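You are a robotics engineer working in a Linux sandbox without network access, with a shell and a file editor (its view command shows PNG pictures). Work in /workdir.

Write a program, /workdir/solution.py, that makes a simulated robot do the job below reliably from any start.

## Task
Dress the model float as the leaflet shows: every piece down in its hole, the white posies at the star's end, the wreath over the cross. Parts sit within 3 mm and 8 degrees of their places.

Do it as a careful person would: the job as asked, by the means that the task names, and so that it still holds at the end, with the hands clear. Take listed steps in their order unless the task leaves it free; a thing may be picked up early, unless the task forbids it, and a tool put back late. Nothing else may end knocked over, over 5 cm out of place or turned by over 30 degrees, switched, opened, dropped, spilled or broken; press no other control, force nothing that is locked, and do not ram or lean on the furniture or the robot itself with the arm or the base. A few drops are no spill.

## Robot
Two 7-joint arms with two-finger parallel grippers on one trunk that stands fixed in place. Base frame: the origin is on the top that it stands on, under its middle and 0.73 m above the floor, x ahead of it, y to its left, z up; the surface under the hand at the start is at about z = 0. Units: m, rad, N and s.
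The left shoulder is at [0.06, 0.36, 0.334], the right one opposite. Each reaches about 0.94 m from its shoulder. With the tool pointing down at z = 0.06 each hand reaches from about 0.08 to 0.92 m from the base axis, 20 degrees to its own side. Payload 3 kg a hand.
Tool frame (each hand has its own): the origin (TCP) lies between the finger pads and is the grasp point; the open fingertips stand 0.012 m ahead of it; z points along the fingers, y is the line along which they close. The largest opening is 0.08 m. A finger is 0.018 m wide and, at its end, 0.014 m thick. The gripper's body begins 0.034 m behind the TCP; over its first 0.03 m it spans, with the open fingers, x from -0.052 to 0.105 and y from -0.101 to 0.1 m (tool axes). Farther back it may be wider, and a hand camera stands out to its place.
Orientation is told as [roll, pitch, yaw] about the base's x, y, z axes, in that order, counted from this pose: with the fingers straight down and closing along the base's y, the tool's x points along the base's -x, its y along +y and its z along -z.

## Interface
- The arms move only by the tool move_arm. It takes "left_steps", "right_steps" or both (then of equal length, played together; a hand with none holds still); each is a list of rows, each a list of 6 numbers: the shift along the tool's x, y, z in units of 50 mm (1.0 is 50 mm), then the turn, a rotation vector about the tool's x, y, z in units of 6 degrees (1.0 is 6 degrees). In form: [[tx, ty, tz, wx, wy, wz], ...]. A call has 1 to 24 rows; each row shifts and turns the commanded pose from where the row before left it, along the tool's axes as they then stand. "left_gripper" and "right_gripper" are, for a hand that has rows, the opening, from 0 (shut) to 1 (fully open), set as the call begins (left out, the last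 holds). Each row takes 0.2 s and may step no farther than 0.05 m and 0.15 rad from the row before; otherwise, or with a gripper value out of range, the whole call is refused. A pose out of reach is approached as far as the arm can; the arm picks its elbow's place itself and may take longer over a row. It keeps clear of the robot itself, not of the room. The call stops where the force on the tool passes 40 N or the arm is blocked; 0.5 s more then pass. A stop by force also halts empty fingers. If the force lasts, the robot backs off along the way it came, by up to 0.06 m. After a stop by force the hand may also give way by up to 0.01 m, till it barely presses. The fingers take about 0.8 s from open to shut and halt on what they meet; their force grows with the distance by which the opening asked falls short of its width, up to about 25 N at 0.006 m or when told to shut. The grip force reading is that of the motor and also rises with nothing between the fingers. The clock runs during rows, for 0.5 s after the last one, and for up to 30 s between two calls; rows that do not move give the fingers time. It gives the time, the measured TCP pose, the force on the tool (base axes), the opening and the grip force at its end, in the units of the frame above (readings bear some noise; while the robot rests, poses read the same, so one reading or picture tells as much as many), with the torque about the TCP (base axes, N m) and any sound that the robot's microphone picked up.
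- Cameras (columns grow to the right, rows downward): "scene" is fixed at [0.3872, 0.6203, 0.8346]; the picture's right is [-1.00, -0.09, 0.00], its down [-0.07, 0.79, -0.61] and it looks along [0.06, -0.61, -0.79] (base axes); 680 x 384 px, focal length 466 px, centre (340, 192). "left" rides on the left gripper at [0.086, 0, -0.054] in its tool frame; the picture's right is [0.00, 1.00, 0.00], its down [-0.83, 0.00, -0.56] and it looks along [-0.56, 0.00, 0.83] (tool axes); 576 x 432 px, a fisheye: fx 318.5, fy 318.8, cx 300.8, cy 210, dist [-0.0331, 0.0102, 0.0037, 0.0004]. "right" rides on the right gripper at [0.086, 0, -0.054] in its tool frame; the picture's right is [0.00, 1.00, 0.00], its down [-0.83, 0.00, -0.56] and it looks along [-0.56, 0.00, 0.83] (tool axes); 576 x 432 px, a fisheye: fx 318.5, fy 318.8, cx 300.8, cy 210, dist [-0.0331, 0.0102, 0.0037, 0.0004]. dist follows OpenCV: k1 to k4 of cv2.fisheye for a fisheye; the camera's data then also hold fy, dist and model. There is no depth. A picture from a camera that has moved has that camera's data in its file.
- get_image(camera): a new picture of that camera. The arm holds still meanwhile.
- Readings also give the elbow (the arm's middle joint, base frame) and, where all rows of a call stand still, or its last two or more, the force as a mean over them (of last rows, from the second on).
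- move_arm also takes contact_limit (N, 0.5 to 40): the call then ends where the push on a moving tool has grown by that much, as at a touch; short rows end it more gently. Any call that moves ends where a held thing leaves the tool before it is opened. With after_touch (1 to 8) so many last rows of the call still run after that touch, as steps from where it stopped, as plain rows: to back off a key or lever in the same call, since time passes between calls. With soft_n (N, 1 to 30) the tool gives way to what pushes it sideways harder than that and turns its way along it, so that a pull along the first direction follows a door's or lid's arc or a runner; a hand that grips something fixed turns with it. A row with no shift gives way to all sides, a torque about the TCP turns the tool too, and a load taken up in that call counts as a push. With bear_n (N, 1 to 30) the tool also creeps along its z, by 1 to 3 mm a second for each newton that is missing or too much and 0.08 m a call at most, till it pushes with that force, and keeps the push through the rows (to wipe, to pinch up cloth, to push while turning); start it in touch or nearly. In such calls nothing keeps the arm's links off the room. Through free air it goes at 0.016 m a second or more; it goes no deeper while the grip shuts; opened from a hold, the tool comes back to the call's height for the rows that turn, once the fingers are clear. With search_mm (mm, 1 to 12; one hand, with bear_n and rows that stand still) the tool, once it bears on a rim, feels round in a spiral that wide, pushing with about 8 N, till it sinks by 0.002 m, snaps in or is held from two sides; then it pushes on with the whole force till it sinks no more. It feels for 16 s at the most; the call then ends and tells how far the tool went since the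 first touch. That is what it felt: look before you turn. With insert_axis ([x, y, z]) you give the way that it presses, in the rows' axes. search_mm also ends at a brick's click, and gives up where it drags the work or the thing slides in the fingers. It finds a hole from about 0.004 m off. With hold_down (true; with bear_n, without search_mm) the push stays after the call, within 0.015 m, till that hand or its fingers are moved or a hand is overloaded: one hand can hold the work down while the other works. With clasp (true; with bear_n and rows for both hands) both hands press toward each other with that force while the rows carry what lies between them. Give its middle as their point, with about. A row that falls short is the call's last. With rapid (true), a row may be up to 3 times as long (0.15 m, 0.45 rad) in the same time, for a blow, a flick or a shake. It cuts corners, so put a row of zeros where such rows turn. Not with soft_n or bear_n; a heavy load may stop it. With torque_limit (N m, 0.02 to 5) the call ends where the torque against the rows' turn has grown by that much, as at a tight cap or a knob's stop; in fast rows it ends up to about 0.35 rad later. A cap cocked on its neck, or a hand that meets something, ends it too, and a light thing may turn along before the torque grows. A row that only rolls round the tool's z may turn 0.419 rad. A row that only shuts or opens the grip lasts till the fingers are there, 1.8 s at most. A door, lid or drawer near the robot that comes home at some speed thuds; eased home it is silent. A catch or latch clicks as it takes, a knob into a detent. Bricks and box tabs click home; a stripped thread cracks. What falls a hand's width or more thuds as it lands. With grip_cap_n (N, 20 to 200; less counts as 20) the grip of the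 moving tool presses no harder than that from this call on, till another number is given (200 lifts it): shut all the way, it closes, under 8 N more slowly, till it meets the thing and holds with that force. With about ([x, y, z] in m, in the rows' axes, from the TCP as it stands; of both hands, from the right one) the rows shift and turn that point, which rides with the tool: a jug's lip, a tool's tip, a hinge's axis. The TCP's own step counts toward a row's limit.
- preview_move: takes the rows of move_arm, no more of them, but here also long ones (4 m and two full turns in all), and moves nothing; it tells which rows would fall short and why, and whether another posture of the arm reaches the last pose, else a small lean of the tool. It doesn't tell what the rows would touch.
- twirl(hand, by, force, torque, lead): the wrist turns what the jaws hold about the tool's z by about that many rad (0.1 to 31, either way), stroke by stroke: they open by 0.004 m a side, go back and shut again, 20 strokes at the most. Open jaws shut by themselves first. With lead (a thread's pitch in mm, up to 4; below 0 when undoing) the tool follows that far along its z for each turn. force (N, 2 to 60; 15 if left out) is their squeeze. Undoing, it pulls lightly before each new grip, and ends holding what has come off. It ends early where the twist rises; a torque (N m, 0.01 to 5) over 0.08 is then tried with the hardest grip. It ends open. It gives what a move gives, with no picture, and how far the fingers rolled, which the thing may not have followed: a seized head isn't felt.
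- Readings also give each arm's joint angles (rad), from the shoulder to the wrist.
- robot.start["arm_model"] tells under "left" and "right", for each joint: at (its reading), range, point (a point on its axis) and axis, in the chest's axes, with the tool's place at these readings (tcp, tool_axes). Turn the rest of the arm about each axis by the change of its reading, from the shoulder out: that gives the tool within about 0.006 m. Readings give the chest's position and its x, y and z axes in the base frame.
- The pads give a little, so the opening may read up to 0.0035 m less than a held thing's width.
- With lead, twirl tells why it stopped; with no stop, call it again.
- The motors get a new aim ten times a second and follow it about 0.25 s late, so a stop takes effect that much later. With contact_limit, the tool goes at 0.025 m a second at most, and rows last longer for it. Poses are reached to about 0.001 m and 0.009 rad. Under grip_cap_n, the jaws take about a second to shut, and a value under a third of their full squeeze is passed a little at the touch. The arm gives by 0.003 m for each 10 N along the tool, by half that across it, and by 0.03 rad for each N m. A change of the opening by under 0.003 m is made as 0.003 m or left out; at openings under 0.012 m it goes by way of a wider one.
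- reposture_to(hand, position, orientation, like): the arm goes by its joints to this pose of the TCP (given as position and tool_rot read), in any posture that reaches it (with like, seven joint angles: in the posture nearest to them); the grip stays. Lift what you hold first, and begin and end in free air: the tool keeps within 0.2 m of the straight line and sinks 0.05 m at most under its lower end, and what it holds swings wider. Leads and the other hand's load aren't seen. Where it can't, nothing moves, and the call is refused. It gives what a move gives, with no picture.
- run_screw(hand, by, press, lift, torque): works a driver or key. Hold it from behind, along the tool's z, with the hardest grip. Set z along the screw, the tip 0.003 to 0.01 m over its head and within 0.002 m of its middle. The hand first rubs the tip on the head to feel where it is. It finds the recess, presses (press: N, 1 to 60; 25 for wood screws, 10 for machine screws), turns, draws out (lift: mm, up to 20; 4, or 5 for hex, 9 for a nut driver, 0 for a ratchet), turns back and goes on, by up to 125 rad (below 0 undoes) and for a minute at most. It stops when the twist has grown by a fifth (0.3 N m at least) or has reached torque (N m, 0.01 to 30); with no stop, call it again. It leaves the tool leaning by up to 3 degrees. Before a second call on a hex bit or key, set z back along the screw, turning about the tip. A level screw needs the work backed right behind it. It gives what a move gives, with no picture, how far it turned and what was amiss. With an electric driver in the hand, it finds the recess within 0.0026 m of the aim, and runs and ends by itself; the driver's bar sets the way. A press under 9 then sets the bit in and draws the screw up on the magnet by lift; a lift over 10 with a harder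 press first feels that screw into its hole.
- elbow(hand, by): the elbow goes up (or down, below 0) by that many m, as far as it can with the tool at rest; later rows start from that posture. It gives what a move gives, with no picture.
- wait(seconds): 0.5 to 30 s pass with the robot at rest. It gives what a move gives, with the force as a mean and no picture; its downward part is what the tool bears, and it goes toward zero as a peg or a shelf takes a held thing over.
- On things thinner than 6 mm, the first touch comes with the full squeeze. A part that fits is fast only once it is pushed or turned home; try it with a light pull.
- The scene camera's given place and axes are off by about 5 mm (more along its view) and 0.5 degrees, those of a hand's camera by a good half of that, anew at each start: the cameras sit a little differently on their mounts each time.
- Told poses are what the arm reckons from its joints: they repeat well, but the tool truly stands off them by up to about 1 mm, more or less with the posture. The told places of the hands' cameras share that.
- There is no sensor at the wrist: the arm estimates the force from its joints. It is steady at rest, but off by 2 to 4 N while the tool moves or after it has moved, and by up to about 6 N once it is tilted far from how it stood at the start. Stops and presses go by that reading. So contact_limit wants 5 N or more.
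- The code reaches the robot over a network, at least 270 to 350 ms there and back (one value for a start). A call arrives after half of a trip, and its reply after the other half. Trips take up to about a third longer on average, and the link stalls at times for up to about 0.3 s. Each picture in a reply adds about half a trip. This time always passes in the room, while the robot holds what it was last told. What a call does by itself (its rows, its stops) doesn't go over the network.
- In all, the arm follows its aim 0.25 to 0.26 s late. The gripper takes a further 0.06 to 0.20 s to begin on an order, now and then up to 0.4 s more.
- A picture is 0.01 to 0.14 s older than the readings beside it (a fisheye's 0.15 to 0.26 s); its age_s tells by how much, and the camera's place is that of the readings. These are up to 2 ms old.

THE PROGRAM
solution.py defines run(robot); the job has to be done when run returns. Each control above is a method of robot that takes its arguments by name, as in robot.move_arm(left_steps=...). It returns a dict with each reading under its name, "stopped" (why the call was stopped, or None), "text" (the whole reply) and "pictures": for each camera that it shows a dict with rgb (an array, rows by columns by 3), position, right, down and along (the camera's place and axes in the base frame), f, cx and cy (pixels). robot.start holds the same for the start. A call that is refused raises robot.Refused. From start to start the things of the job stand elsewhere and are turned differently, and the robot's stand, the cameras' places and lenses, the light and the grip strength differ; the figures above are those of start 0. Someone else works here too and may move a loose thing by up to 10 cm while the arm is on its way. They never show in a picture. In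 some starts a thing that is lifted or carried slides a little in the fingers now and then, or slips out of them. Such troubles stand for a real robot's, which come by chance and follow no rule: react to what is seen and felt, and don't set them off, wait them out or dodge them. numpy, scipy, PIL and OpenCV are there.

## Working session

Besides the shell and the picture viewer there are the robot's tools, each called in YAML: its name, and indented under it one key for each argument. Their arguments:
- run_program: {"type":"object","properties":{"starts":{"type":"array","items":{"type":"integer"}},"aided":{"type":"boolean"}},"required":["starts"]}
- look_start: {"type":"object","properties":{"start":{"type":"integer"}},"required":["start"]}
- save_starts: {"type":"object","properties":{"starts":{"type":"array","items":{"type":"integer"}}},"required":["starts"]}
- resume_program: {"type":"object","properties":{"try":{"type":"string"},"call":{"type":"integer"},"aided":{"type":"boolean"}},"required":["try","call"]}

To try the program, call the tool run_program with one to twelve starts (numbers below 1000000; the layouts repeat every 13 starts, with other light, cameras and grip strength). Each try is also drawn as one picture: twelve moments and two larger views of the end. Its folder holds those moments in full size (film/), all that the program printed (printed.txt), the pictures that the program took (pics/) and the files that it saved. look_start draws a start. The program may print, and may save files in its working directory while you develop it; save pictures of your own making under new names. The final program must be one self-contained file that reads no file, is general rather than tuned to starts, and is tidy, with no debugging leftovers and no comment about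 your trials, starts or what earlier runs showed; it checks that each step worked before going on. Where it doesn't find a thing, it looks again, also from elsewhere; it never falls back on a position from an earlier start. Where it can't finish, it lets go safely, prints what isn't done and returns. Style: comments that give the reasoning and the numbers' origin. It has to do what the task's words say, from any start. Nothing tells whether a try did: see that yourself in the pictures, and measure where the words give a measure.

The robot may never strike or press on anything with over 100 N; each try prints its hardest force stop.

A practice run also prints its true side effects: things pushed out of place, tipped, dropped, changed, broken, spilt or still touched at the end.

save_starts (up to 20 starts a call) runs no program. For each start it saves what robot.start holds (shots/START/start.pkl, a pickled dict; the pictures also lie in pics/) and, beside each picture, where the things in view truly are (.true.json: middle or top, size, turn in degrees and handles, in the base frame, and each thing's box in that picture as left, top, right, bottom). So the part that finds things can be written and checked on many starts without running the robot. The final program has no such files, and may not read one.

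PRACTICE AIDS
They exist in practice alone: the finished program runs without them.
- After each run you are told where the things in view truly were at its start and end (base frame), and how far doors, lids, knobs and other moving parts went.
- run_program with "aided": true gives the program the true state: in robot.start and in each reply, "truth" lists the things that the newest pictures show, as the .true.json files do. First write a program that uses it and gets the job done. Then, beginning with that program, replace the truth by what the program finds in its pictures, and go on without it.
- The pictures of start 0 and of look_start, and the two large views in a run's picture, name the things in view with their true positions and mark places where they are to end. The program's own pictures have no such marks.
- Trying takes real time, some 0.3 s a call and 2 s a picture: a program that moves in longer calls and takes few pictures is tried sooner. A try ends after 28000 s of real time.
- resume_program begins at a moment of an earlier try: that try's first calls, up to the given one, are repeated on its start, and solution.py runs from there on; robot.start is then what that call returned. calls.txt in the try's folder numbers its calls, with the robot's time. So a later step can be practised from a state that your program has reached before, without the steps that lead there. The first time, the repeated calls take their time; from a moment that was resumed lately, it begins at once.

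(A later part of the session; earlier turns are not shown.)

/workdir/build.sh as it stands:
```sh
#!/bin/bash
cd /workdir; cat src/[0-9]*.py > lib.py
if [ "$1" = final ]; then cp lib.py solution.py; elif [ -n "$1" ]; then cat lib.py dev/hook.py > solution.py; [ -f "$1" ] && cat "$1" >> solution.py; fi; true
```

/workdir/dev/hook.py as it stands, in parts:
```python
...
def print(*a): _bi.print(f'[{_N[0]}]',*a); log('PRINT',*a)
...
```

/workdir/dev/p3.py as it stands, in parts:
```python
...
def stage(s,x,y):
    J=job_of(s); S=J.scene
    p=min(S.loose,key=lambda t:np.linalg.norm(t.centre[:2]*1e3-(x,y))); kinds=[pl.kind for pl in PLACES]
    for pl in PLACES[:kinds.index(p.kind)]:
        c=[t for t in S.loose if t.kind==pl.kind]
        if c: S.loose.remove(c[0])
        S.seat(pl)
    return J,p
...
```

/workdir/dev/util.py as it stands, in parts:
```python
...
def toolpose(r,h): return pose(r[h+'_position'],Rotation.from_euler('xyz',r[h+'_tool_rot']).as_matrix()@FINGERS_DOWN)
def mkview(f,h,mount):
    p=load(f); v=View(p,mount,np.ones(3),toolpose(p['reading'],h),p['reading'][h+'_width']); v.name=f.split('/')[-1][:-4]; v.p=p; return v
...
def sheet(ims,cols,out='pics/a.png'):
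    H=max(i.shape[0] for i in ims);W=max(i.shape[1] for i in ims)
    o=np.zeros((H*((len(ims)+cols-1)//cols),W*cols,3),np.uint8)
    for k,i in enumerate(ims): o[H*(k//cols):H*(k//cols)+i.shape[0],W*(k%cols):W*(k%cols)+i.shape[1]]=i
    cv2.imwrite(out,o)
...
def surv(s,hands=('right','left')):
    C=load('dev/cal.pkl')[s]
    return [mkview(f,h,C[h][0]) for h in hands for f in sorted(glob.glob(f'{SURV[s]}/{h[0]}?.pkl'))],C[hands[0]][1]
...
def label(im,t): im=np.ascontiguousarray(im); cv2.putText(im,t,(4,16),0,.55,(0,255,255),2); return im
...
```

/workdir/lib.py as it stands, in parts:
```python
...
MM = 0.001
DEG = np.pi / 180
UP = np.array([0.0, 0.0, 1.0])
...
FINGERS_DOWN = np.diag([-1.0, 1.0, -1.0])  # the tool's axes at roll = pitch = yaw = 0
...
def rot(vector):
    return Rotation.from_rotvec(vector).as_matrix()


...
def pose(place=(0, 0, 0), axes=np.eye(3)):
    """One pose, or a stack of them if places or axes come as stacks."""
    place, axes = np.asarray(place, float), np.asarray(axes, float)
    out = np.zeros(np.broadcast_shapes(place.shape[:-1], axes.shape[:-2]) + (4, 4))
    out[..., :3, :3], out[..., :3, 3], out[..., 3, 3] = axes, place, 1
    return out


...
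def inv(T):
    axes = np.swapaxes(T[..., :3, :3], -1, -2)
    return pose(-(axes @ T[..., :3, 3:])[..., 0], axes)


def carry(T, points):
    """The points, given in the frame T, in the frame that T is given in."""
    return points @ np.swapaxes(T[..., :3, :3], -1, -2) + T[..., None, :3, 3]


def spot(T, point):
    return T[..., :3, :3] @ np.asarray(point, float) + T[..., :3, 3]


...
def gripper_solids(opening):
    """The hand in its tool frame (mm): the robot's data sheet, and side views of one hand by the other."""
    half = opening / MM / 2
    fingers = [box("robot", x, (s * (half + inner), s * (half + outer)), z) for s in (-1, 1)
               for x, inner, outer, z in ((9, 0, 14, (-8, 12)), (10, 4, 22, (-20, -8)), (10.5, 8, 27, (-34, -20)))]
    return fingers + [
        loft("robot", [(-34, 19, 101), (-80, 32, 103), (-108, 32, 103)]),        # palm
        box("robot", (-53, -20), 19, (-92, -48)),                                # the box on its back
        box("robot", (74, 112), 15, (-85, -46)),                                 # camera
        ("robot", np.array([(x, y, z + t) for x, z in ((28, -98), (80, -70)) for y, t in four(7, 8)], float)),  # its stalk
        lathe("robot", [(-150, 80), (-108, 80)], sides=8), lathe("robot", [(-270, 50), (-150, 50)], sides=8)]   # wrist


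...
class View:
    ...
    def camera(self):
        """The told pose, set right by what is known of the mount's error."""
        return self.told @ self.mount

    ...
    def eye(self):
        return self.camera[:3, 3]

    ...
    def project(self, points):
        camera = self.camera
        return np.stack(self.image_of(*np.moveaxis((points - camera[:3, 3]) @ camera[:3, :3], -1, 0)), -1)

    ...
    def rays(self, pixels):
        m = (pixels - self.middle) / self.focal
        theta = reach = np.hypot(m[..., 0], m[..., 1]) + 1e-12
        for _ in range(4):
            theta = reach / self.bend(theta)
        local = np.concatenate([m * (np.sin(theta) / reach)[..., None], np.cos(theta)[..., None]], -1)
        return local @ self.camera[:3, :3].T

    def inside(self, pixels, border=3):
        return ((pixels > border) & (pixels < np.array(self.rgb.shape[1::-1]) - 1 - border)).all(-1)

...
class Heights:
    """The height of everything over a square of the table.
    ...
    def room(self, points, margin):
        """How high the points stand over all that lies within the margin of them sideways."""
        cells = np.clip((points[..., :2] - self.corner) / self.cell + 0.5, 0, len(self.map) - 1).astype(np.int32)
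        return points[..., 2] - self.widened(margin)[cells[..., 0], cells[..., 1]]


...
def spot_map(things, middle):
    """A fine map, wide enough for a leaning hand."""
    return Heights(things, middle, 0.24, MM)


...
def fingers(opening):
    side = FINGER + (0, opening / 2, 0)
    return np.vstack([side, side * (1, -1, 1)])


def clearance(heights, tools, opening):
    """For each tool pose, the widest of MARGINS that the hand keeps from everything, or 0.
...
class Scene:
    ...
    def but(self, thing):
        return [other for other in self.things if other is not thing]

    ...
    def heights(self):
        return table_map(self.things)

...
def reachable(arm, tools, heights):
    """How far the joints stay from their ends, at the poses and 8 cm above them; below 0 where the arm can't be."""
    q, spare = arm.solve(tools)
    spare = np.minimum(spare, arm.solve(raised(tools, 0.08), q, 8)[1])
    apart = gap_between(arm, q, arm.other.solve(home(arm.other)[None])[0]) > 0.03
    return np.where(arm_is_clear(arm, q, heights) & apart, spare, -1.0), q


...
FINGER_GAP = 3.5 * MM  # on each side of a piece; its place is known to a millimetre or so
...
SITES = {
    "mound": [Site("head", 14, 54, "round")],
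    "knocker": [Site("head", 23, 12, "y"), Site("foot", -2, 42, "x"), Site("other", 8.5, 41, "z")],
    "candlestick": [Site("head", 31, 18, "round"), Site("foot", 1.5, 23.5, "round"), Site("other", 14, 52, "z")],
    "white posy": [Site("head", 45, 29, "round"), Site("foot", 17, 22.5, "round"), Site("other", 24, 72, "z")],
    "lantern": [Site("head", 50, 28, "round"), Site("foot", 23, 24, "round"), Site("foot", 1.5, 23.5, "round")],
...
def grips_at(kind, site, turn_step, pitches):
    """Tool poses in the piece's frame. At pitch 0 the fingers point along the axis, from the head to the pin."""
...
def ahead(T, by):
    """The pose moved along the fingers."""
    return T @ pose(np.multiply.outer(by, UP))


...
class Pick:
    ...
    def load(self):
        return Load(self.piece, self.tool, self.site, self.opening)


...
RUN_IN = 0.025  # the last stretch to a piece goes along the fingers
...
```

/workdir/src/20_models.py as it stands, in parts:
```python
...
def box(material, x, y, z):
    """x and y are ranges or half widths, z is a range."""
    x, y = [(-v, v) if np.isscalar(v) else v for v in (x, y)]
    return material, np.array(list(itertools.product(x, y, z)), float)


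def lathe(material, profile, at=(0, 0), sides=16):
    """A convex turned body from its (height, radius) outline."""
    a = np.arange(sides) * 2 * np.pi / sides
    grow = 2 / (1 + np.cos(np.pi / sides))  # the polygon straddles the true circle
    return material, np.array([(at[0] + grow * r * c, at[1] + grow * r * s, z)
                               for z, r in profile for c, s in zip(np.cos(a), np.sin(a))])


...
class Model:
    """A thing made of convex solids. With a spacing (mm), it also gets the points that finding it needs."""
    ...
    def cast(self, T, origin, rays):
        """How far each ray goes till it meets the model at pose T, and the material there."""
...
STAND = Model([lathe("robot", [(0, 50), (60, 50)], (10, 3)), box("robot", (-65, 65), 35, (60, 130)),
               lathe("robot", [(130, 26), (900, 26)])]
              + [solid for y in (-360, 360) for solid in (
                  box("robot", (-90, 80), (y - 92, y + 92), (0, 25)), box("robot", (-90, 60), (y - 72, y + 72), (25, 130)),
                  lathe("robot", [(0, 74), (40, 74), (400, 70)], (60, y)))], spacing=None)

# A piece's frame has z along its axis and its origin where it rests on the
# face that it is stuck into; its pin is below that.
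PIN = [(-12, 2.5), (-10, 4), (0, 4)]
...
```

View /workdir/pics/a.png

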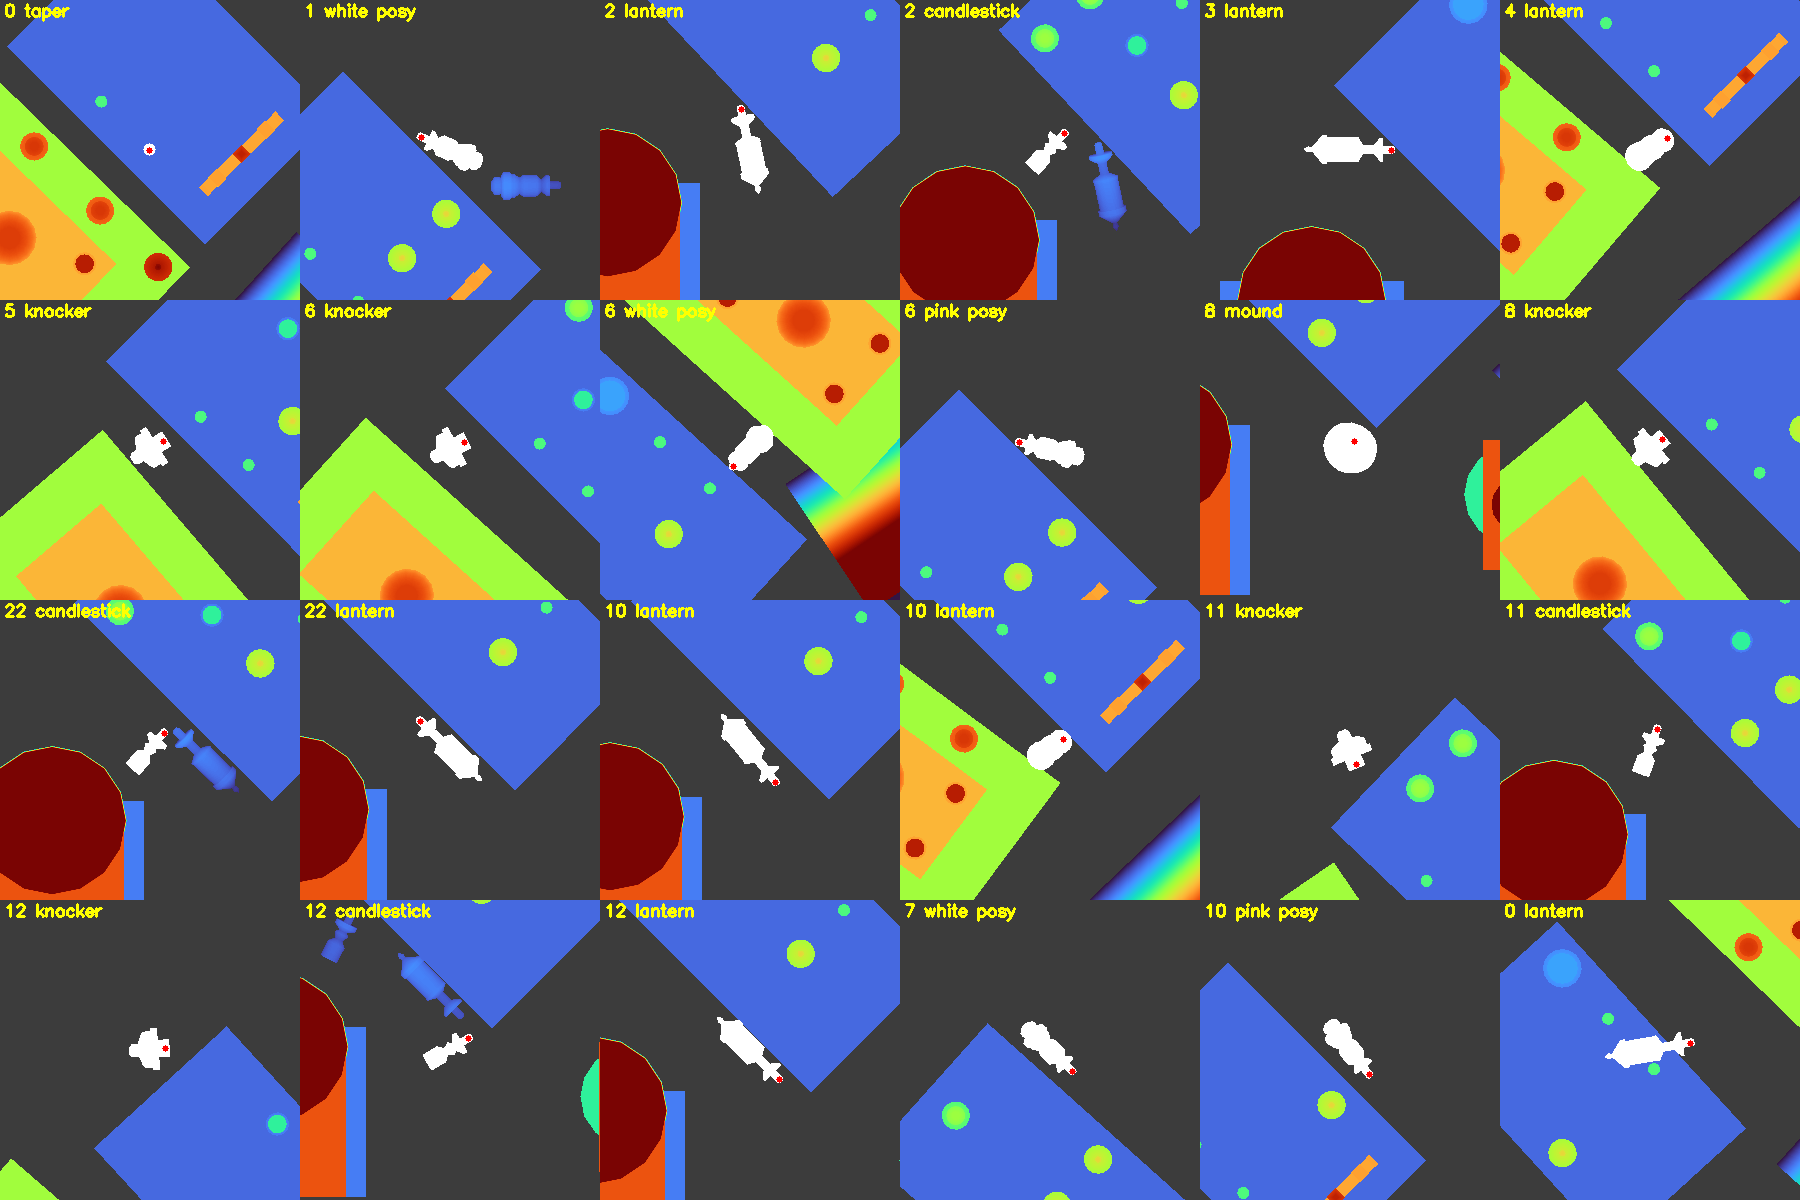

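```bash
cd /workdir && ls runs/009_start9 runs/006_start9 runs/004_start9 runs/003_start9| head -150 | tr '\n' ' '; python - <<'EOF'
import pickle
s=pickle.load(open('/workdir/shots/0/start.pkl','rb'))
import numpy as np
np.set_printoptions(precision=3,suppress=True)
for k,v in s['arm_model']['left'].items(): print(k,np.array(v))
EOF
```

```text
runs/003_start9: calls.txt film film.png leaf0.pkl leaf1.pkl leaf10.pkl leaf2.pkl leaf3.pkl leaf4.pkl leaf5.pkl leaf6.pkl leaf7.pkl leaf8.pkl leaf9.pkl pics printed.txt sc.pkl solution.py  runs/004_start9: calls.txt film film.png fl0.pkl fl1.pkl fl2.pkl fl3.pkl fl4.pkl fl5.pkl fl6.pkl h0.pkl h1.pkl h2.pkl h3.pkl h4.pkl lb0.pkl lb1.pkl lb2.pkl pics printed.txt rb0.pkl rb1.pkl rb2.pkl solution.py  runs/006_start9: calls.txt cross_above.pkl cross_g.pkl cross_in.pkl cross_own.pkl cross_post.pkl cross_pre.pkl cross_s0.pkl cross_s1.pkl film film.png knocker_above.pkl knocker_g.pkl knocker_in.pkl knocker_own.pkl knocker_post.pkl knocker_pre.pkl knocker_s0.pkl knocker_s1.pkl lantern_above.pkl lantern_g.pkl lantern_in.pkl lantern_own.pkl lantern_post.pkl lantern_pre.pkl lantern_s0.pkl lantern_s1.pkl mound_above.pkl mound_g.pkl mound_in.pkl mound_own.pkl mound_post.pkl mound_pre.pkl mound_s0.pkl mound_s1.pkl pics posy_above.pkl posy_g.pkl posy_in.pkl posy_own.pkl posy_post.pkl posy_pre.pkl posy_s0.pkl posy_s1.pkl printed.txt sc.pkl solution.py stick_above.pkl stick_g.pkl stick_in.pkl stick_own.pkl stick_post.pkl stick_pre.pkl stick_s0.pkl stick_s1.pkl taper_above.pkl taper_g.pkl taper_in.pkl taper_own.pkl taper_post.pkl taper_pre.pkl taper_s0.pkl taper_s1.pkl wreath_above.pkl wreath_g.pkl wreath_in.pkl wreath_own.pkl wreath_post.pkl wreath_pre.pkl wreath_s0.pkl wreath_s1.pkl  runs/009_start9: calls.txt film film.png log.txt pics printed.txt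 solution.py v001.pkl v002.pkl v003.pkl v004.pkl v005.pkl v006.pkl v007.pkl v008.pkl v009.pkl v010.pkl v011.pkl v012.pkl v013.pkl v014.pkl at [ 0.129  0.157  0.084  1.805 -0.014  1.181  0.218]
range [[-2.862  2.862]
 [-1.728  1.728]
 [-2.862  2.862]
 [ 0.105  3.037]
 [-2.862  2.862]
 [-0.576  3.124]
 [-3.648  2.077]]
point [[0.06  0.36  0.   ]
 [0.06  0.36  0.   ]
 [0.109 0.354 0.312]
 [0.189 0.336 0.299]
 [0.566 0.254 0.23 ]
 [0.566 0.254 0.23 ]
 [0.652 0.235 0.122]]
axis [[ 0.     0.    -1.   ]
 [ 0.129  0.992  0.   ]
 [-0.155  0.02  -0.988]
 [ 0.211  0.978 -0.013]
 [-0.903  0.2    0.381]
 [ 0.216  0.977 -0.   ]
 [ 0.001  0.     1.   ]]
slides [False False False False False False False]
tcp [0.652 0.235 0.022]
tool_axes [[-1.    -0.     0.001]
 [-0.     1.    -0.   ]
 [-0.001 -0.    -1.   ]]
```

View /workdir/runs/011_start7/film.png

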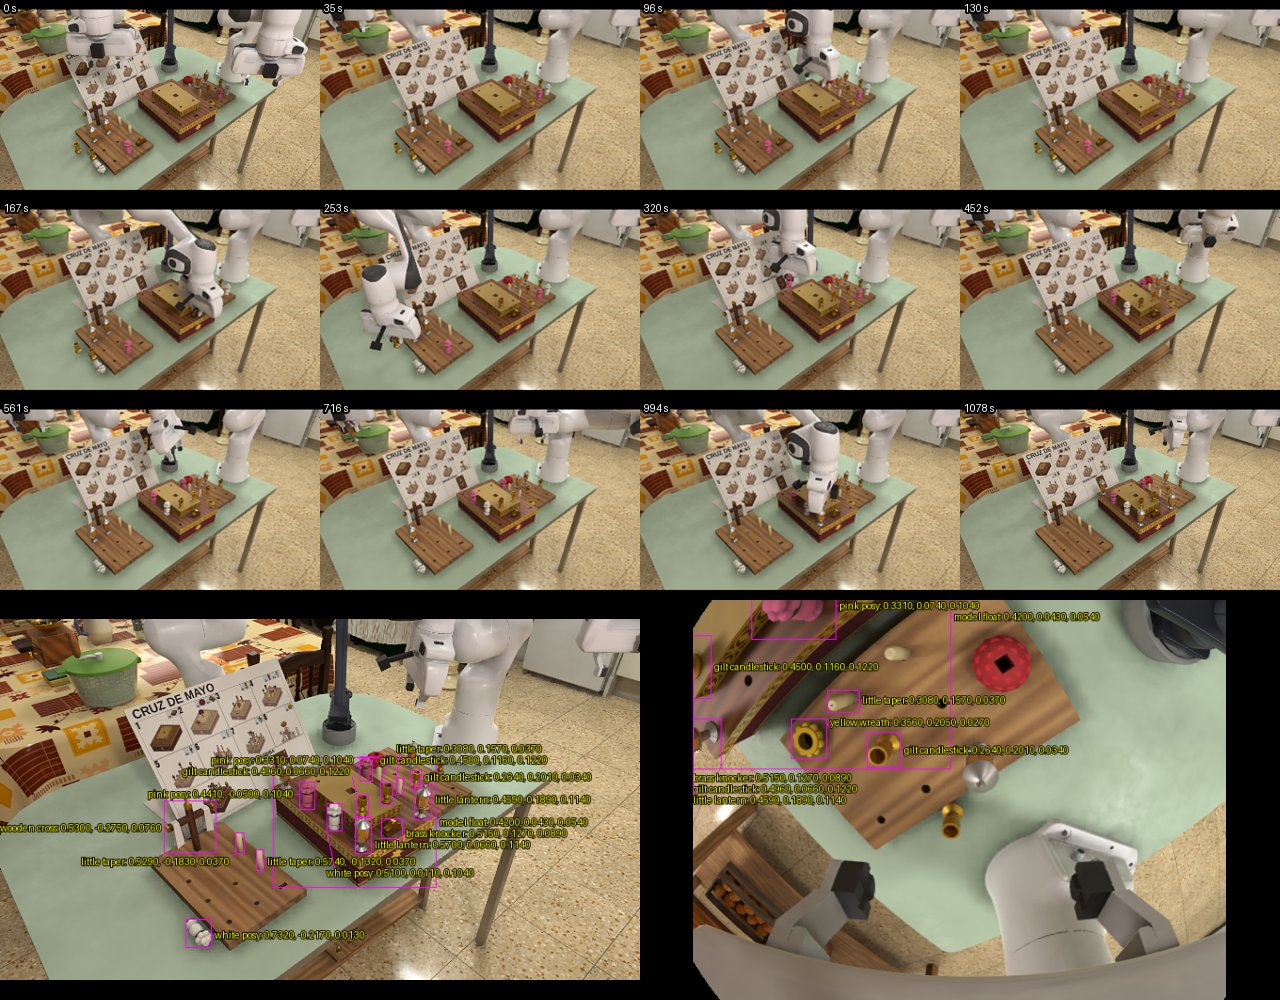

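```bash
cd /workdir && cat > dev/w1.py <<'EOF'
from dev.util import *
def wire(im,v,model,T,S,col=(255,0,255)):
    for a,b in model.edges[:,:2]:
        e=spot(inv(T),v.eye); 
        P=carry(T,np.linspace(a,b,12)); 
        if (((P-v.eye)@v.camera[:3,2])<0.01).any(): continue
        u=((v.project(P)+.5)*S).astype(np.int32); cv2.polylines(im,[u],False,col,1,cv2.LINE_AA)
def sil(im,v,model,T,S,col=(255,0,255)):
    H,W=v.rgb.shape[:2]; px=np.stack(np.meshgrid(np.arange(W),np.arange(H)),-1).reshape(-1,2).astype(float)
    d,_=model.cast(T,v.eye,v.rays(px)); d=np.minimum(d,3).reshape(H,W).astype(np.float32)
    e=(cv2.dilate(d,np.ones((2,2)))-d>.012); e=cv2.resize(e.astype(np.uint8),None,fx=S,fy=S,interpolation=0)>0; im[e]=col
if __name__=='__main__':
    ims=[]
    for f in sorted(glob.glob('runs/004_start9/h?.pkl'))[:4]:
        p=load(f); r=p['reading']; h=min(('left','right'),key=lambda h:np.linalg.norm(np.array(r[h+'_position'])-p['position'])); o='left' if h=='right' else 'right'
        v=mkview(f,h,np.eye(4)); im=cv2.resize(v.rgb[:,:,::-1],None,fx=1.5,fy=1.5,interpolation=cv2.INTER_CUBIC)
        sil(im,v,Model(gripper_solids(r[o+'_width']),spacing=None),toolpose(r,o),1.5); ims.append(im)
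    sheet(ims,2)
EOF
export OMP_NUM_THREADS=1 OPENBLAS_NUM_THREADS=1; python -m dev.w1
```

```text
(no output)
```

View /workdir/pics/a.png

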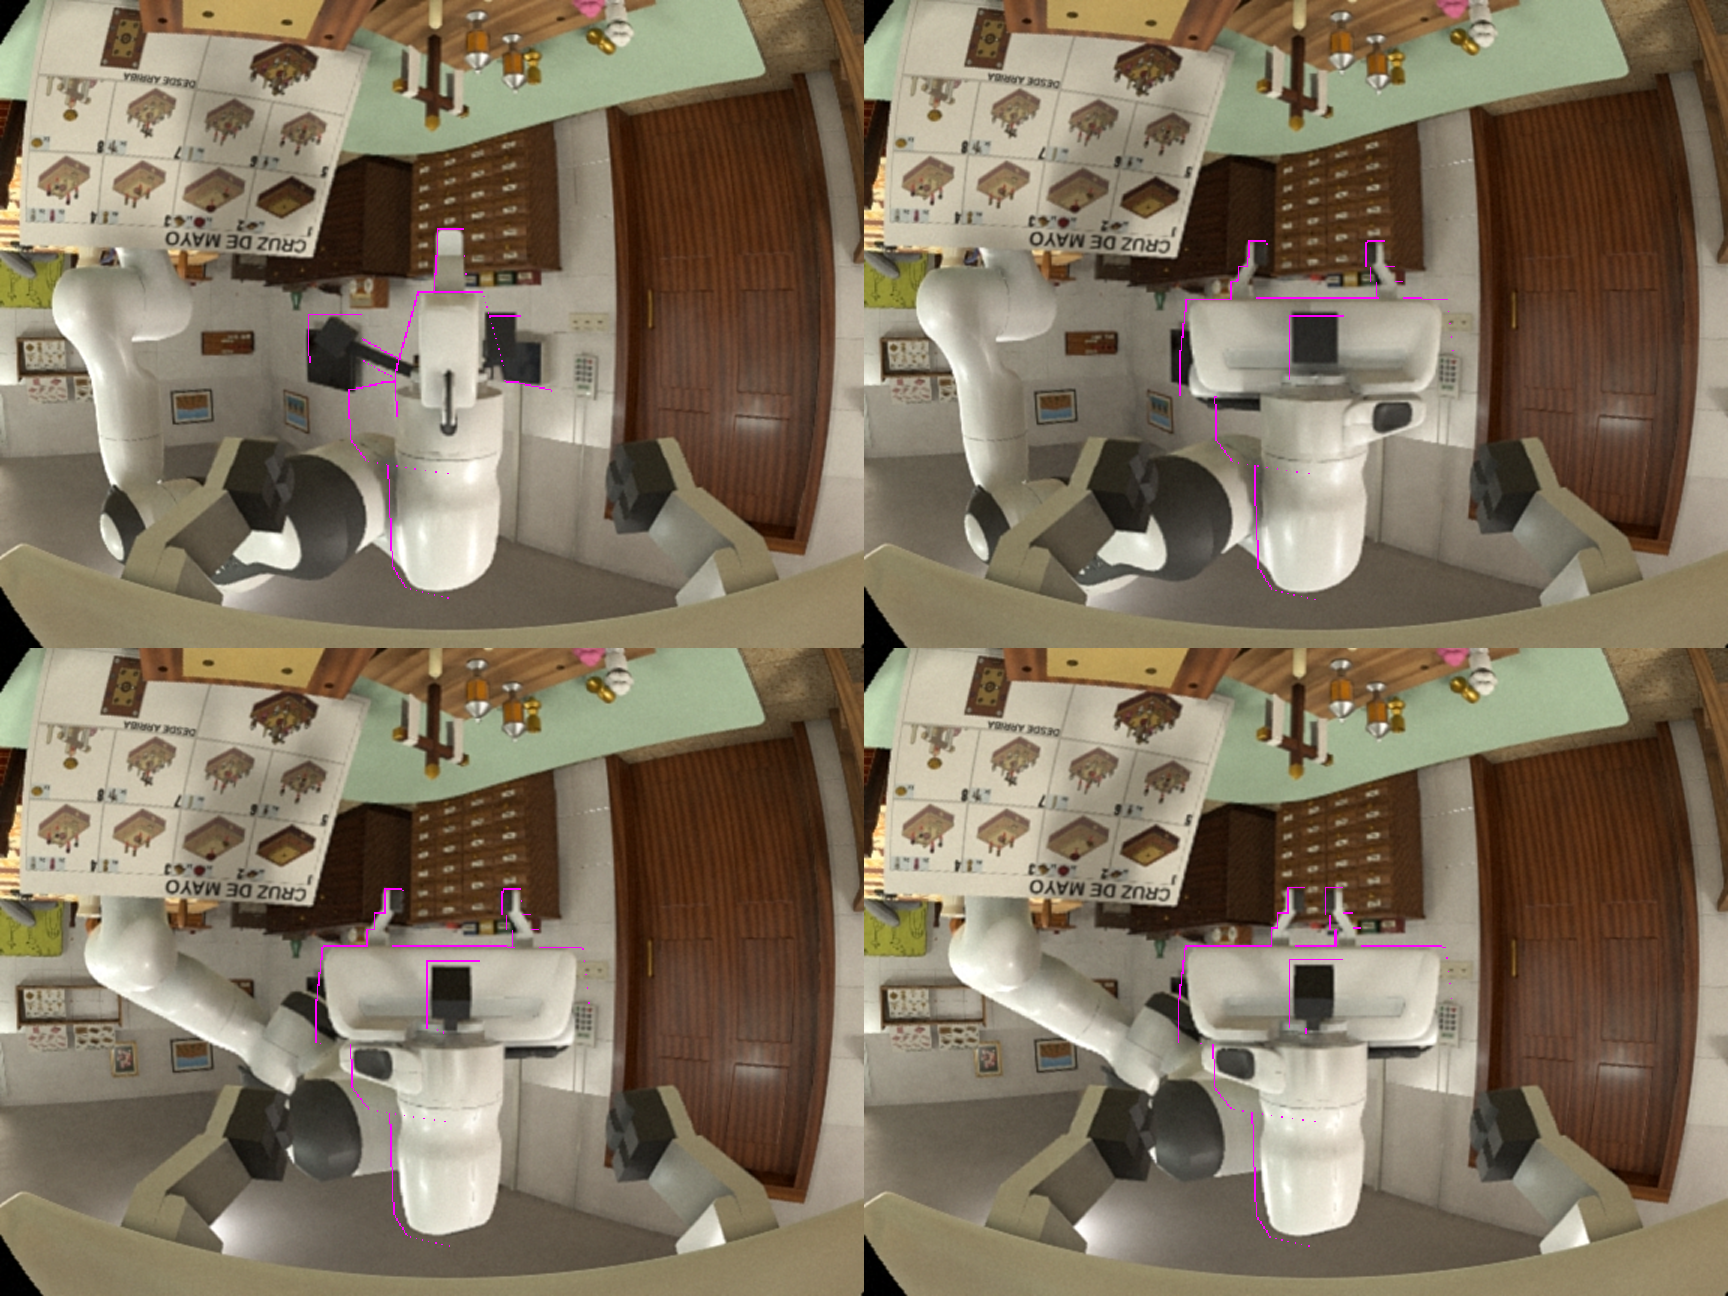

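```bash
cd /workdir && cat > dev/w2.py <<'EOF'
from dev.w1 import *
def sil(im,v,model,T,S,col=(255,0,255)):
    H,W=v.rgb.shape[:2]; px=np.stack(np.meshgrid(np.arange(W),np.arange(H)),-1).reshape(-1,2).astype(float)
    d,_=model.cast(T,v.eye,v.rays(px)); d=np.minimum(d,3).reshape(H,W).astype(np.float32)
    e=(cv2.dilate(d,np.array([[0,1,0],[1,1,1],[0,1,0]],np.uint8))-d>.015); e=cv2.resize(e.astype(np.uint8),None,fx=S,fy=S,interpolation=0)>0; im[e]=col
if __name__=='__main__':
    vs=[]
    for n in range(1,200):
        try: v=rv('011_start7',n)
        except Exception: break
        P=np.array([(.06,.36,.02),(.06,.36,.15),(.06,.36,.3)]); k=(v.inside(v.project(P),20)&((P-v.eye)@v.camera[:3,2]>0)).sum()
        if k>=2: vs.append(v); print(n,v.side,k,(v.eye*1e3).round(),v.p['reading']['left_joint angles'][:2])
    import sys
    ims=[]
    for n in map(int,sys.argv[1:]):
        v=rv('011_start7',n); im=cv2.resize(v.rgb[:,:,::-1],None,fx=1.5,fy=1.5,interpolation=cv2.INTER_CUBIC); sil(im,v,STAND,np.eye(4),1.5); ims.append(label(im,str(n)))
    if ims: sheet(ims,2)
EOF
export OMP_NUM_THREADS=1 OPENBLAS_NUM_THREADS=1; python -m dev.w2
```

```text
38 right 2 [526. 158. 297.] [-0.374, -0.571]
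39 right 2 [527. 142. 233.] [-0.374, -0.571]
42 right 2 [522. 138. 250.] [-0.374, -0.571]
67 left 3 [248. 179. 522.] [0.557, -0.901]
68 left 2 [116.  79. 522.] [-0.14, -1.171]
82 left 2 [247. 198. 502.] [0.335, -1.009]
83 left 2 [124.  86. 501.] [-0.356, -1.356]
110 left 2 [367. 191. 357.] [-1.312, 1.496]
154 right 2 [483.  95. 293.] [-0.737, -0.592]
```

```bash
cd /workdir && cat > dev/w3.py <<'EOF'
from dev.w2 import *
ims=[]
for v in [rv('011_start7',38),rv('011_start7',67),rv('011_start7',110)]+[surv(12)[0][k] for k in (5,13,14)]:
    im=cv2.resize(v.rgb[:,:,::-1],None,fx=1.2,fy=1.2,interpolation=cv2.INTER_CUBIC); sil(im,v,STAND,np.eye(4),1.2); ims.append(label(im,v.name))
sheet(ims,3)
EOF
export OMP_NUM_THREADS=1 OPENBLAS_NUM_THREADS=1; python -m dev.w3
```

```text
(no output)
```

View /workdir/pics/a.png

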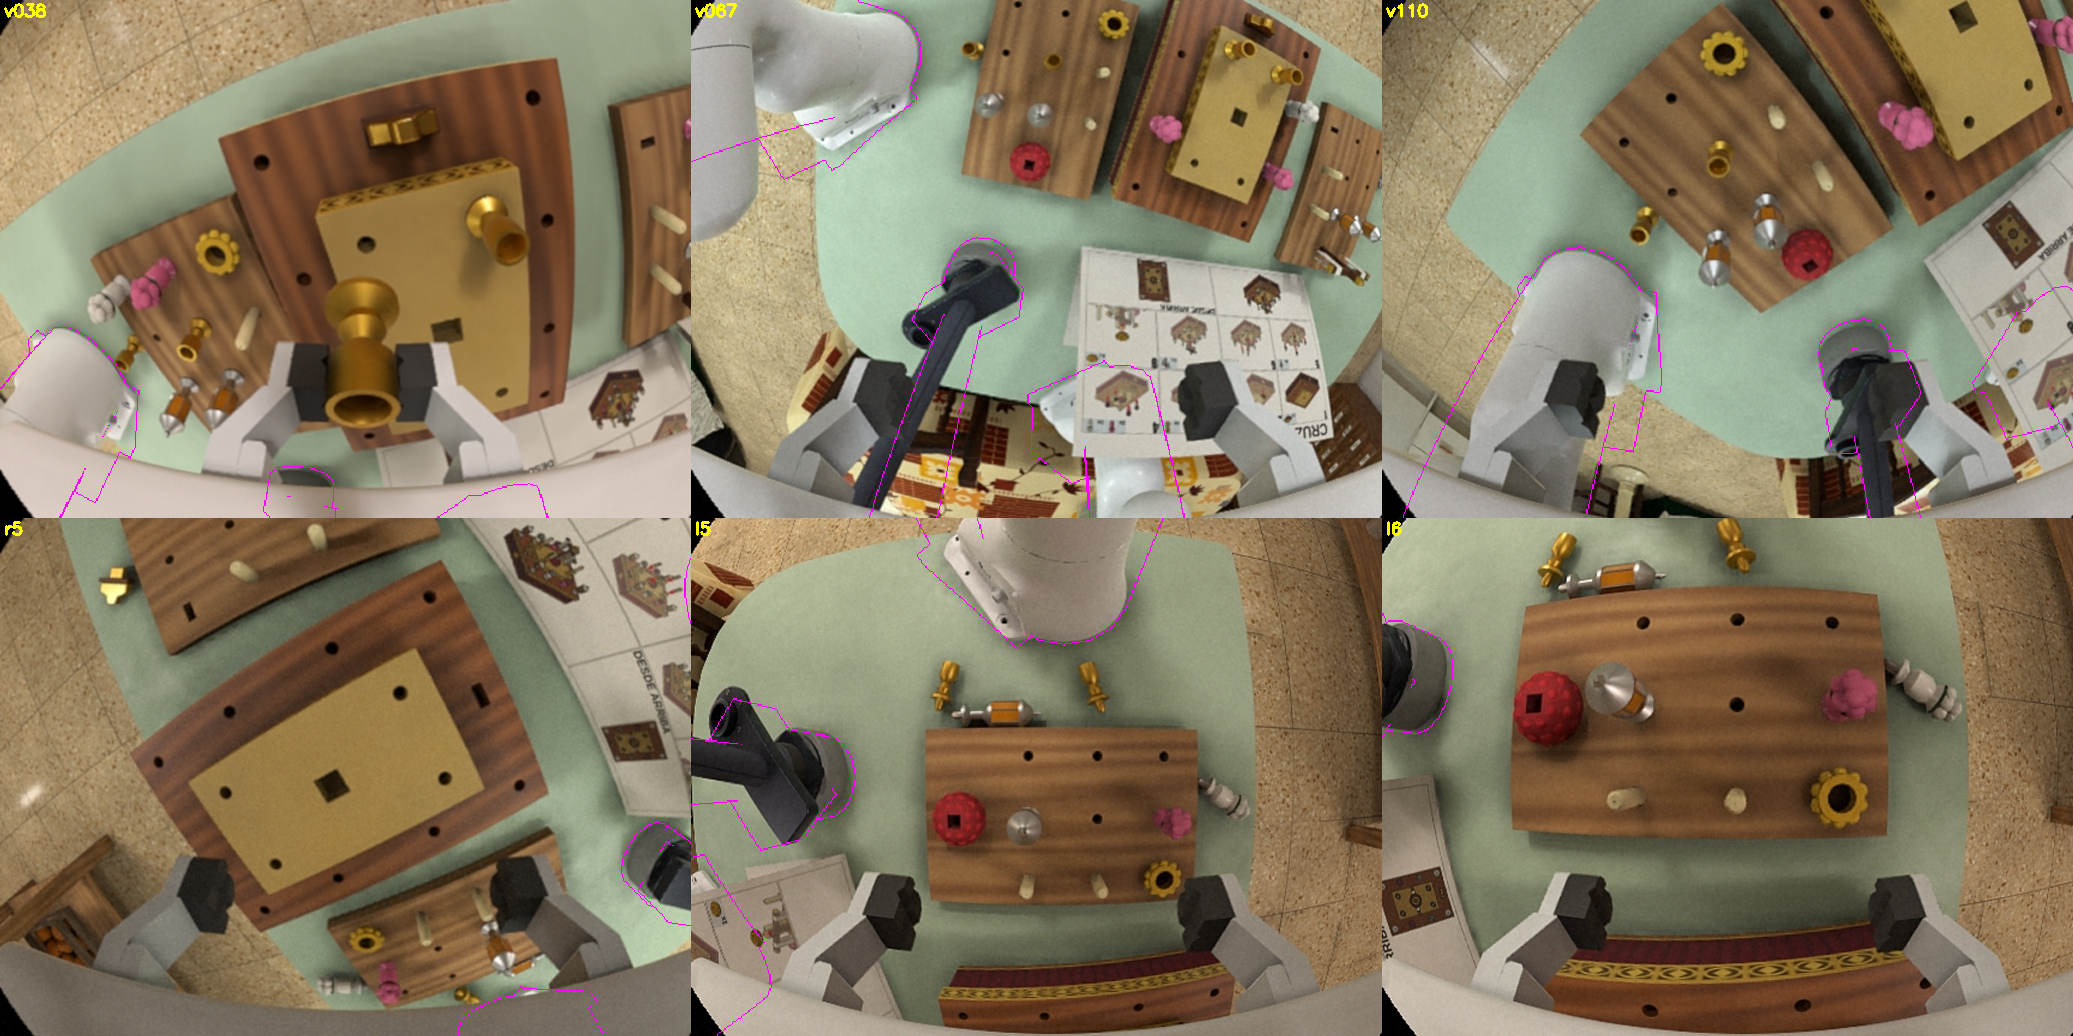

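```bash
cd /workdir && cat > /tmp/e3.py <<'EOF'
from dev.sub import *
f='src/30_seeing.py'
sub(f,'''        lathe("robot", [(-150, 80), (-108, 80)], sides=8), lathe("robot", [(-270, 50), (-150, 50)], sides=8)]   # wrist''',
'''        box("robot", 20, 95, (-140, -108)),                                      # the wrist's handle
        lathe("robot", [(-265, 47), (-108, 47)], sides=8)]                       # wrist''')
f='src/20_models.py'
cut(f,'              + [solid for y in (-360, 360)','# A piece\'s frame','''              + [solid for y in (-360, 360) for solid in (
                  box("robot", (-60, 80), (y - 92, y + 92), (0, 25)), box("robot", (-90, 60), (y - 70, y + 70), (25, 110)),
                  lathe("robot", [(0, 73), (30, 73), (140, 58)], (60, y)), lathe("robot", [(140, 58), (390, 58)], (60, y)))],
              spacing=None)

''')
EOF
python /tmp/e3.py; ./build.sh; cat > dev/p4.py <<'EOF'
from dev.p3 import *
import lib
def geo(piece,others,least=2*MM,step=5):
    without, within = spot_map(others, piece.centre), Heights([piece], piece.centre, 0.1, MM); out=[]
    for site in SITES[piece.kind]:
        opening = site.opening
        tools = piece.T @ grips_at(piece.kind, site, step, np.arange(-50,51,5) if site.role=='head' else [0] if site.role=='other' else [s*p for p in range(40,141,5) for s in(-1,1)])
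        tools = tools[tools[:, 2, 2] < -np.cos(56 * DEG)]
        short = 1.6 * MM - without.room(carry(tools, fingers(opening)[::3]), 0).min(1, initial=1)
        tools = ahead(tools, np.maximum(short, 0) / tools[:, 2, 2])[short < 6 * MM]
        margin = np.minimum(clearance(without, tools, opening), clearance(without, ahead(tools, -RUN_IN), opening))
        out.append((site,tools[margin>=least],margin[margin>=least]))
    return out
if __name__=='__main__':
  for c in CASES[int(sys.argv[1])::2]:
    J,p=stage(*c); S=J.scene; wide=S.heights(); t=''
    for name,others in(('all',S.but(p)),('fix',S.fixtures+list(S.seated.values()))):
        t+=f'\n    {name}: '
        for site,tools,m in geo(p,others):
            if len(tools): t+=f'{site.role}{site.height*1e3:.0f} n{len(tools)} m{m.max()*1e3:.0f} reach '+'/'.join(str((reachable(a,tools,wide)[0]>.12).sum()) for a in J.arms)+'; '
    print(c,p.kind,t)
EOF
export OMP_NUM_THREADS=1 OPENBLAS_NUM_THREADS=1; (python -m dev.p4 0 > /tmp/a.txt 2>&1 &  python -m dev.p4 1 > /tmp/b.txt 2>&1; wait); cat /tmp/a.txt /tmp/b.txt
```

```text
(0, 535, -162) taper 
    all: 
    fix: head34 n214 m9 reach 98/214; 
(2, 111, 219) lantern 
    all: 
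    fix: 
(3, 211, 325) lantern 
    all: 
    fix: 
(5, 547, -66) knocker 
    all: 
    fix: 
(6, 300, 71) white posy 
    all: 
    fix: foot17 n10 m9 reach 3/10; 
(8, 54, 167) mound 
    all: head14 n211 m9 reach 0/11; 
    fix: head14 n211 m9 reach 0/11; 
(22, 131, 263) candlestick 
    all: 
    fix: foot2 n13 m9 reach 0/13; 
(10, 127, 221) lantern 
    all: 
    fix: 
(11, 708, -35) knocker 
    all: foot-2 n4 m6 reach 4/4; 
    fix: foot-2 n12 m6 reach 12/12; 
(12, 743, -84) knocker 
    all: 
    fix: 
(12, 120, 203) lantern 
    all: 
    fix: 
(10, 676, -269) pink posy 
    all: other24 n1 m6 reach 0/1; 
    fix: other24 n4 m6 reach 0/4; 
(1, 685, -254) white posy 
    all: 
    fix: 
(2, 151, 276) candlestick 
    all: foot2 n1 m3 reach 0/1; 
    fix: foot2 n14 m9 reach 0/14; 
(4, 454, -159) lantern 
    all: head50 n2 m2 reach 2/2; 
    fix: head50 n2 m2 reach 2/2; foot23 n63 m9 reach 41/57; foot2 n2 m3 reach 2/2; 
(6, 575, -24) knocker 
    all: 
    fix: 
(6, 704, -238) pink posy 
    all: 
    fix: 
(8, 555, -54) knocker 
    all: 
    fix: 
(22, 120, 204) lantern 
    all: 
    fix: 
(10, 460, -163) lantern 
    all: 
    fix: foot23 n36 m9 reach 18/31; 
(11, 145, 264) candlestick 
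    all: foot2 n2 m5 reach 0/2; 
    fix: foot2 n15 m9 reach 0/15; 
(12, 57, 184) candlestick 
    all: 
    fix: foot2 n33 m9 reach 0/0; 
(7, 731, -215) white posy 
    all: other24 n1 m3 reach 0/1; 
    fix: other24 n4 m9 reach 0/4; 
(0, 252, 102) lantern 
    all: foot2 n28 m9 reach 23/7; 
    fix: foot23 n37 m9 reach 18/21; foot2 n82 m9 reach 68/49; 
```

```bash
cd /workdir && cat > dev/p5.py <<'EOF'
from dev.p3 import *
def orientations(step=15,most=50):
    out=[]
    for t in range(0,most+1,10):
        for a in np.arange(0,360,360/max(1,int(2*np.pi*np.sin(t*DEG)/(12*DEG)))):
            out.append(rot(t*DEG*np.array([np.cos(a*DEG),np.sin(a*DEG),0]))@rot(np.outer(np.arange(0,360,step)*DEG,UP))@FINGERS_DOWN)
    return np.concatenate(out)
O=orientations(7.5)
def rough(piece,others,skew=42):
    without=spot_map(others,piece.centre); out=[]
    for site in SITES[piece.kind]:
        R=O; ax=piece.T[:3,:3]
        c=np.abs(R[:,:,1]@ax[:,{'round':2,'x':0,'y':1,'z':2}[site.across]])
        sk=np.arcsin(c.clip(0,1)) if site.across=='round' else np.arccos(c.clip(0,1))
        R=R[sk<skew*DEG]; sk=sk[sk<skew*DEG]
        tools=pose(spot(piece.T,UP*site.height),R)
        P=carry(inv(tools)@piece.T,piece.model.cloud)
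        slab=(np.abs(P[...,0])<.0115)&(P[...,2]<.014)
        w=2*np.where(slab,np.abs(P[...,1]),0).max(1)+2*FINGER_GAP
        w=np.ceil(w/.004)*.004
        for op in np.unique(w[w<=.0801]):
            T=tools[w==op]; s=sk[w==op]
            short=1.6*MM-without.room(carry(T,fingers(op)[::3]),0).min(1,initial=1)
            T=ahead(T,np.maximum(short,0)/T[:,2,2])[short<6*MM]; s=s[short<6*MM]
            m=np.minimum(clearance(without,T,op),clearance(without,ahead(T,-RUN_IN),op))
            out+=[(site,T[k],op,s[k],m[k]) for k in np.flatnonzero(m>=2*MM)]
    return out
if __name__=='__main__':
  print(len(O))
  for c in CASES[int(sys.argv[1])::2]:
    J,p=stage(*c); S=J.scene; wide=S.heights(); t=''; t0=time.process_time()
    for name,others in(('all',S.but(p)),('fix',S.fixtures+list(S.seated.values()))):
        t+=f'\n    {name}: '; G=rough(p,others)
        for site in SITES[p.kind]:
            g=[x for x in G if x[0] is site]
            if g:
                tools=np.array([x[1] for x in g]); t+=f'{site.role}{site.height*1e3:.0f} n{len(g)} m{max(x[4] for x in g)*1e3:.0f} sk{min(x[3] for x in g)/DEG:.0f} reach '+'/'.join(str((reachable(a,tools[:400],wide)[0]>.12).sum()) for a in J.arms)+'; '
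        if G: break
    print(c,p.kind,'%.0fs'%(time.process_time()-t0),t)
EOF
export OMP_NUM_THREADS=1 OPENBLAS_NUM_THREADS=1; (python -m dev.p5 0 > /tmp/a.txt 2>&1 &  python -m dev.p5 1 > /tmp/b.txt 2>&1; wait); cat /tmp/a.txt /tmp/b.txt
```

```text
3408
(0, 535, -162) taper 1s 
    all: head34 n35 m9 sk8 reach 16/29; 
(2, 111, 219) lantern 1s 
    all: head50 n3 m9 sk34 reach 0/2; 
(3, 211, 325) lantern 1s 
    all: head50 n5 m9 sk29 reach 0/1; foot23 n15 m9 sk22 reach 0/7; 
(5, 547, -66) knocker 1s 
    all: 
    fix: 
(6, 300, 71) white posy 1s 
    all: 
    fix: foot17 n5 m6 sk3 reach 0/5; 
(8, 54, 167) mound 1s 
    all: head14 n405 m9 sk0 reach 1/56; 
(22, 131, 263) candlestick 1s 
    all: foot2 n6 m6 sk27 reach 0/6; 
(10, 127, 221) lantern 1s 
    all: 
    fix: 
(11, 708, -35) knocker 0s 
    all: foot-2 n9 m9 sk8 reach 9/5; other8 n4 m9 sk17 reach 4/1; 
(12, 743, -84) knocker 0s 
    all: foot-2 n6 m6 sk27 reach 0/3; other8 n12 m9 sk8 reach 0/11; 
(12, 120, 203) lantern 1s 
    all: 
    fix: 
(10, 676, -269) pink posy 0s 
    all: other24 n7 m6 sk4 reach 0/7; 
3408
(1, 685, -254) white posy 1s 
    all: 
    fix: other24 n14 m9 sk13 reach 0/14; 
(2, 151, 276) candlestick 1s 
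    all: foot2 n1 m2 sk10 reach 0/1; 
(4, 454, -159) lantern 1s 
    all: head50 n1 m2 sk22 reach 1/1; foot23 n4 m6 sk5 reach 4/4; 
(6, 575, -24) knocker 1s 
    all: 
    fix: 
(6, 704, -238) pink posy 0s 
    all: head45 n16 m6 sk20 reach 0/16; other24 n12 m6 sk24 reach 0/12; 
(8, 555, -54) knocker 1s 
    all: 
    fix: 
(22, 120, 204) lantern 1s 
    all: 
    fix: 
(10, 460, -163) lantern 1s 
    all: head50 n5 m3 sk4 reach 5/4; foot23 n4 m6 sk4 reach 4/4; 
(11, 145, 264) candlestick 1s 
    all: foot2 n5 m9 sk10 reach 0/5; 
(12, 57, 184) candlestick 1s 
    all: head31 n11 m9 sk1 reach 0/0; foot2 n13 m9 sk22 reach 0/5; other14 n6 m5 sk23 reach 0/0; 
(7, 731, -215) white posy 0s 
    all: other24 n7 m6 sk5 reach 0/7; 
(0, 252, 102) lantern 1s 
    all: head50 n16 m5 sk2 reach 0/15; foot23 n3 m6 sk20 reach 1/1; foot2 n49 m9 sk2 reach 36/16; 
```

```bash
cd /workdir && sed -i 's/T=ahead(T,np.maximum(short,0)\/T\[:,2,2\])\[short<6\*MM\]; s=s\[short<6\*MM\]/T=shifted(T,np.outer(np.maximum(short,0),UP))[short<9*MM]; s=s[short<9*MM]/' dev/p5.py; export OMP_NUM_THREADS=1 OPENBLAS_NUM_THREADS=1; (python -m dev.p5 0 > /tmp/a.txt 2>&1 &  python -m dev.p5 1 > /tmp/b.txt 2>&1; wait); cat /tmp/a.txt /tmp/b.txt
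```

```text
3408
(0, 535, -162) taper 1s 
    all: head34 n35 m9 sk8 reach 16/29; 
(2, 111, 219) lantern 1s 
    all: head50 n6 m9 sk34 reach 0/5; foot23 n1 m3 sk37 reach 0/1; foot2 n1 m9 sk28 reach 0/1; 
(3, 211, 325) lantern 1s 
    all: head50 n24 m9 sk16 reach 0/9; foot23 n41 m9 sk13 reach 0/19; 
(5, 547, -66) knocker 1s 
    all: 
    fix: foot-2 n1 m6 sk14 reach 1/1; 
(6, 300, 71) white posy 1s 
    all: 
    fix: foot17 n6 m6 sk2 reach 1/6; 
(8, 54, 167) mound 1s 
    all: head14 n495 m9 sk0 reach 0/40; 
(22, 131, 263) candlestick 1s 
    all: head31 n2 m2 sk2 reach 0/2; foot2 n18 m6 sk19 reach 0/18; other14 n1 m6 sk41 reach 0/1; 
(10, 127, 221) lantern 1s 
    all: 
    fix: 
(11, 708, -35) knocker 0s 
    all: foot-2 n43 m9 sk1 reach 34/26; other8 n13 m9 sk17 reach 13/4; 
(12, 743, -84) knocker 0s 
    all: foot-2 n17 m6 sk27 reach 0/6; other8 n35 m9 sk8 reach 11/25; 
(12, 120, 203) lantern 1s 
    all: 
    fix: 
(10, 676, -269) pink posy 0s 
    all: other24 n18 m9 sk2 reach 0/18; 
3408
(1, 685, -254) white posy 0s 
    all: other24 n2 m3 sk28 reach 0/2; 
(2, 151, 276) candlestick 1s 
    all: head31 n2 m3 sk3 reach 0/2; foot2 n9 m6 sk2 reach 0/9; 
(4, 454, -159) lantern 1s 
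    all: head50 n1 m2 sk22 reach 1/1; foot23 n4 m6 sk5 reach 4/4; 
(6, 575, -24) knocker 1s 
    all: foot-2 n2 m2 sk3 reach 2/2; 
(6, 704, -238) pink posy 1s 
    all: head45 n21 m9 sk24 reach 0/21; other24 n28 m9 sk24 reach 0/28; 
(8, 555, -54) knocker 1s 
    all: 
    fix: foot-2 n2 m3 sk7 reach 2/2; 
(22, 120, 204) lantern 1s 
    all: 
    fix: 
(10, 460, -163) lantern 1s 
    all: head50 n5 m3 sk4 reach 5/4; foot23 n4 m6 sk4 reach 4/4; 
(11, 145, 264) candlestick 1s 
    all: head31 n3 m3 sk9 reach 0/3; foot2 n20 m9 sk2 reach 0/20; 
(12, 57, 184) candlestick 1s 
    all: head31 n65 m9 sk0 reach 0/4; foot2 n40 m9 sk21 reach 0/7; other14 n19 m9 sk23 reach 0/3; 
(7, 731, -215) white posy 0s 
    all: other24 n21 m6 sk2 reach 0/18; 
(0, 252, 102) lantern 1s 
    all: head50 n35 m6 sk2 reach 2/32; foot23 n15 m6 sk20 reach 9/9; foot2 n66 m9 sk2 reach 53/29; 
```

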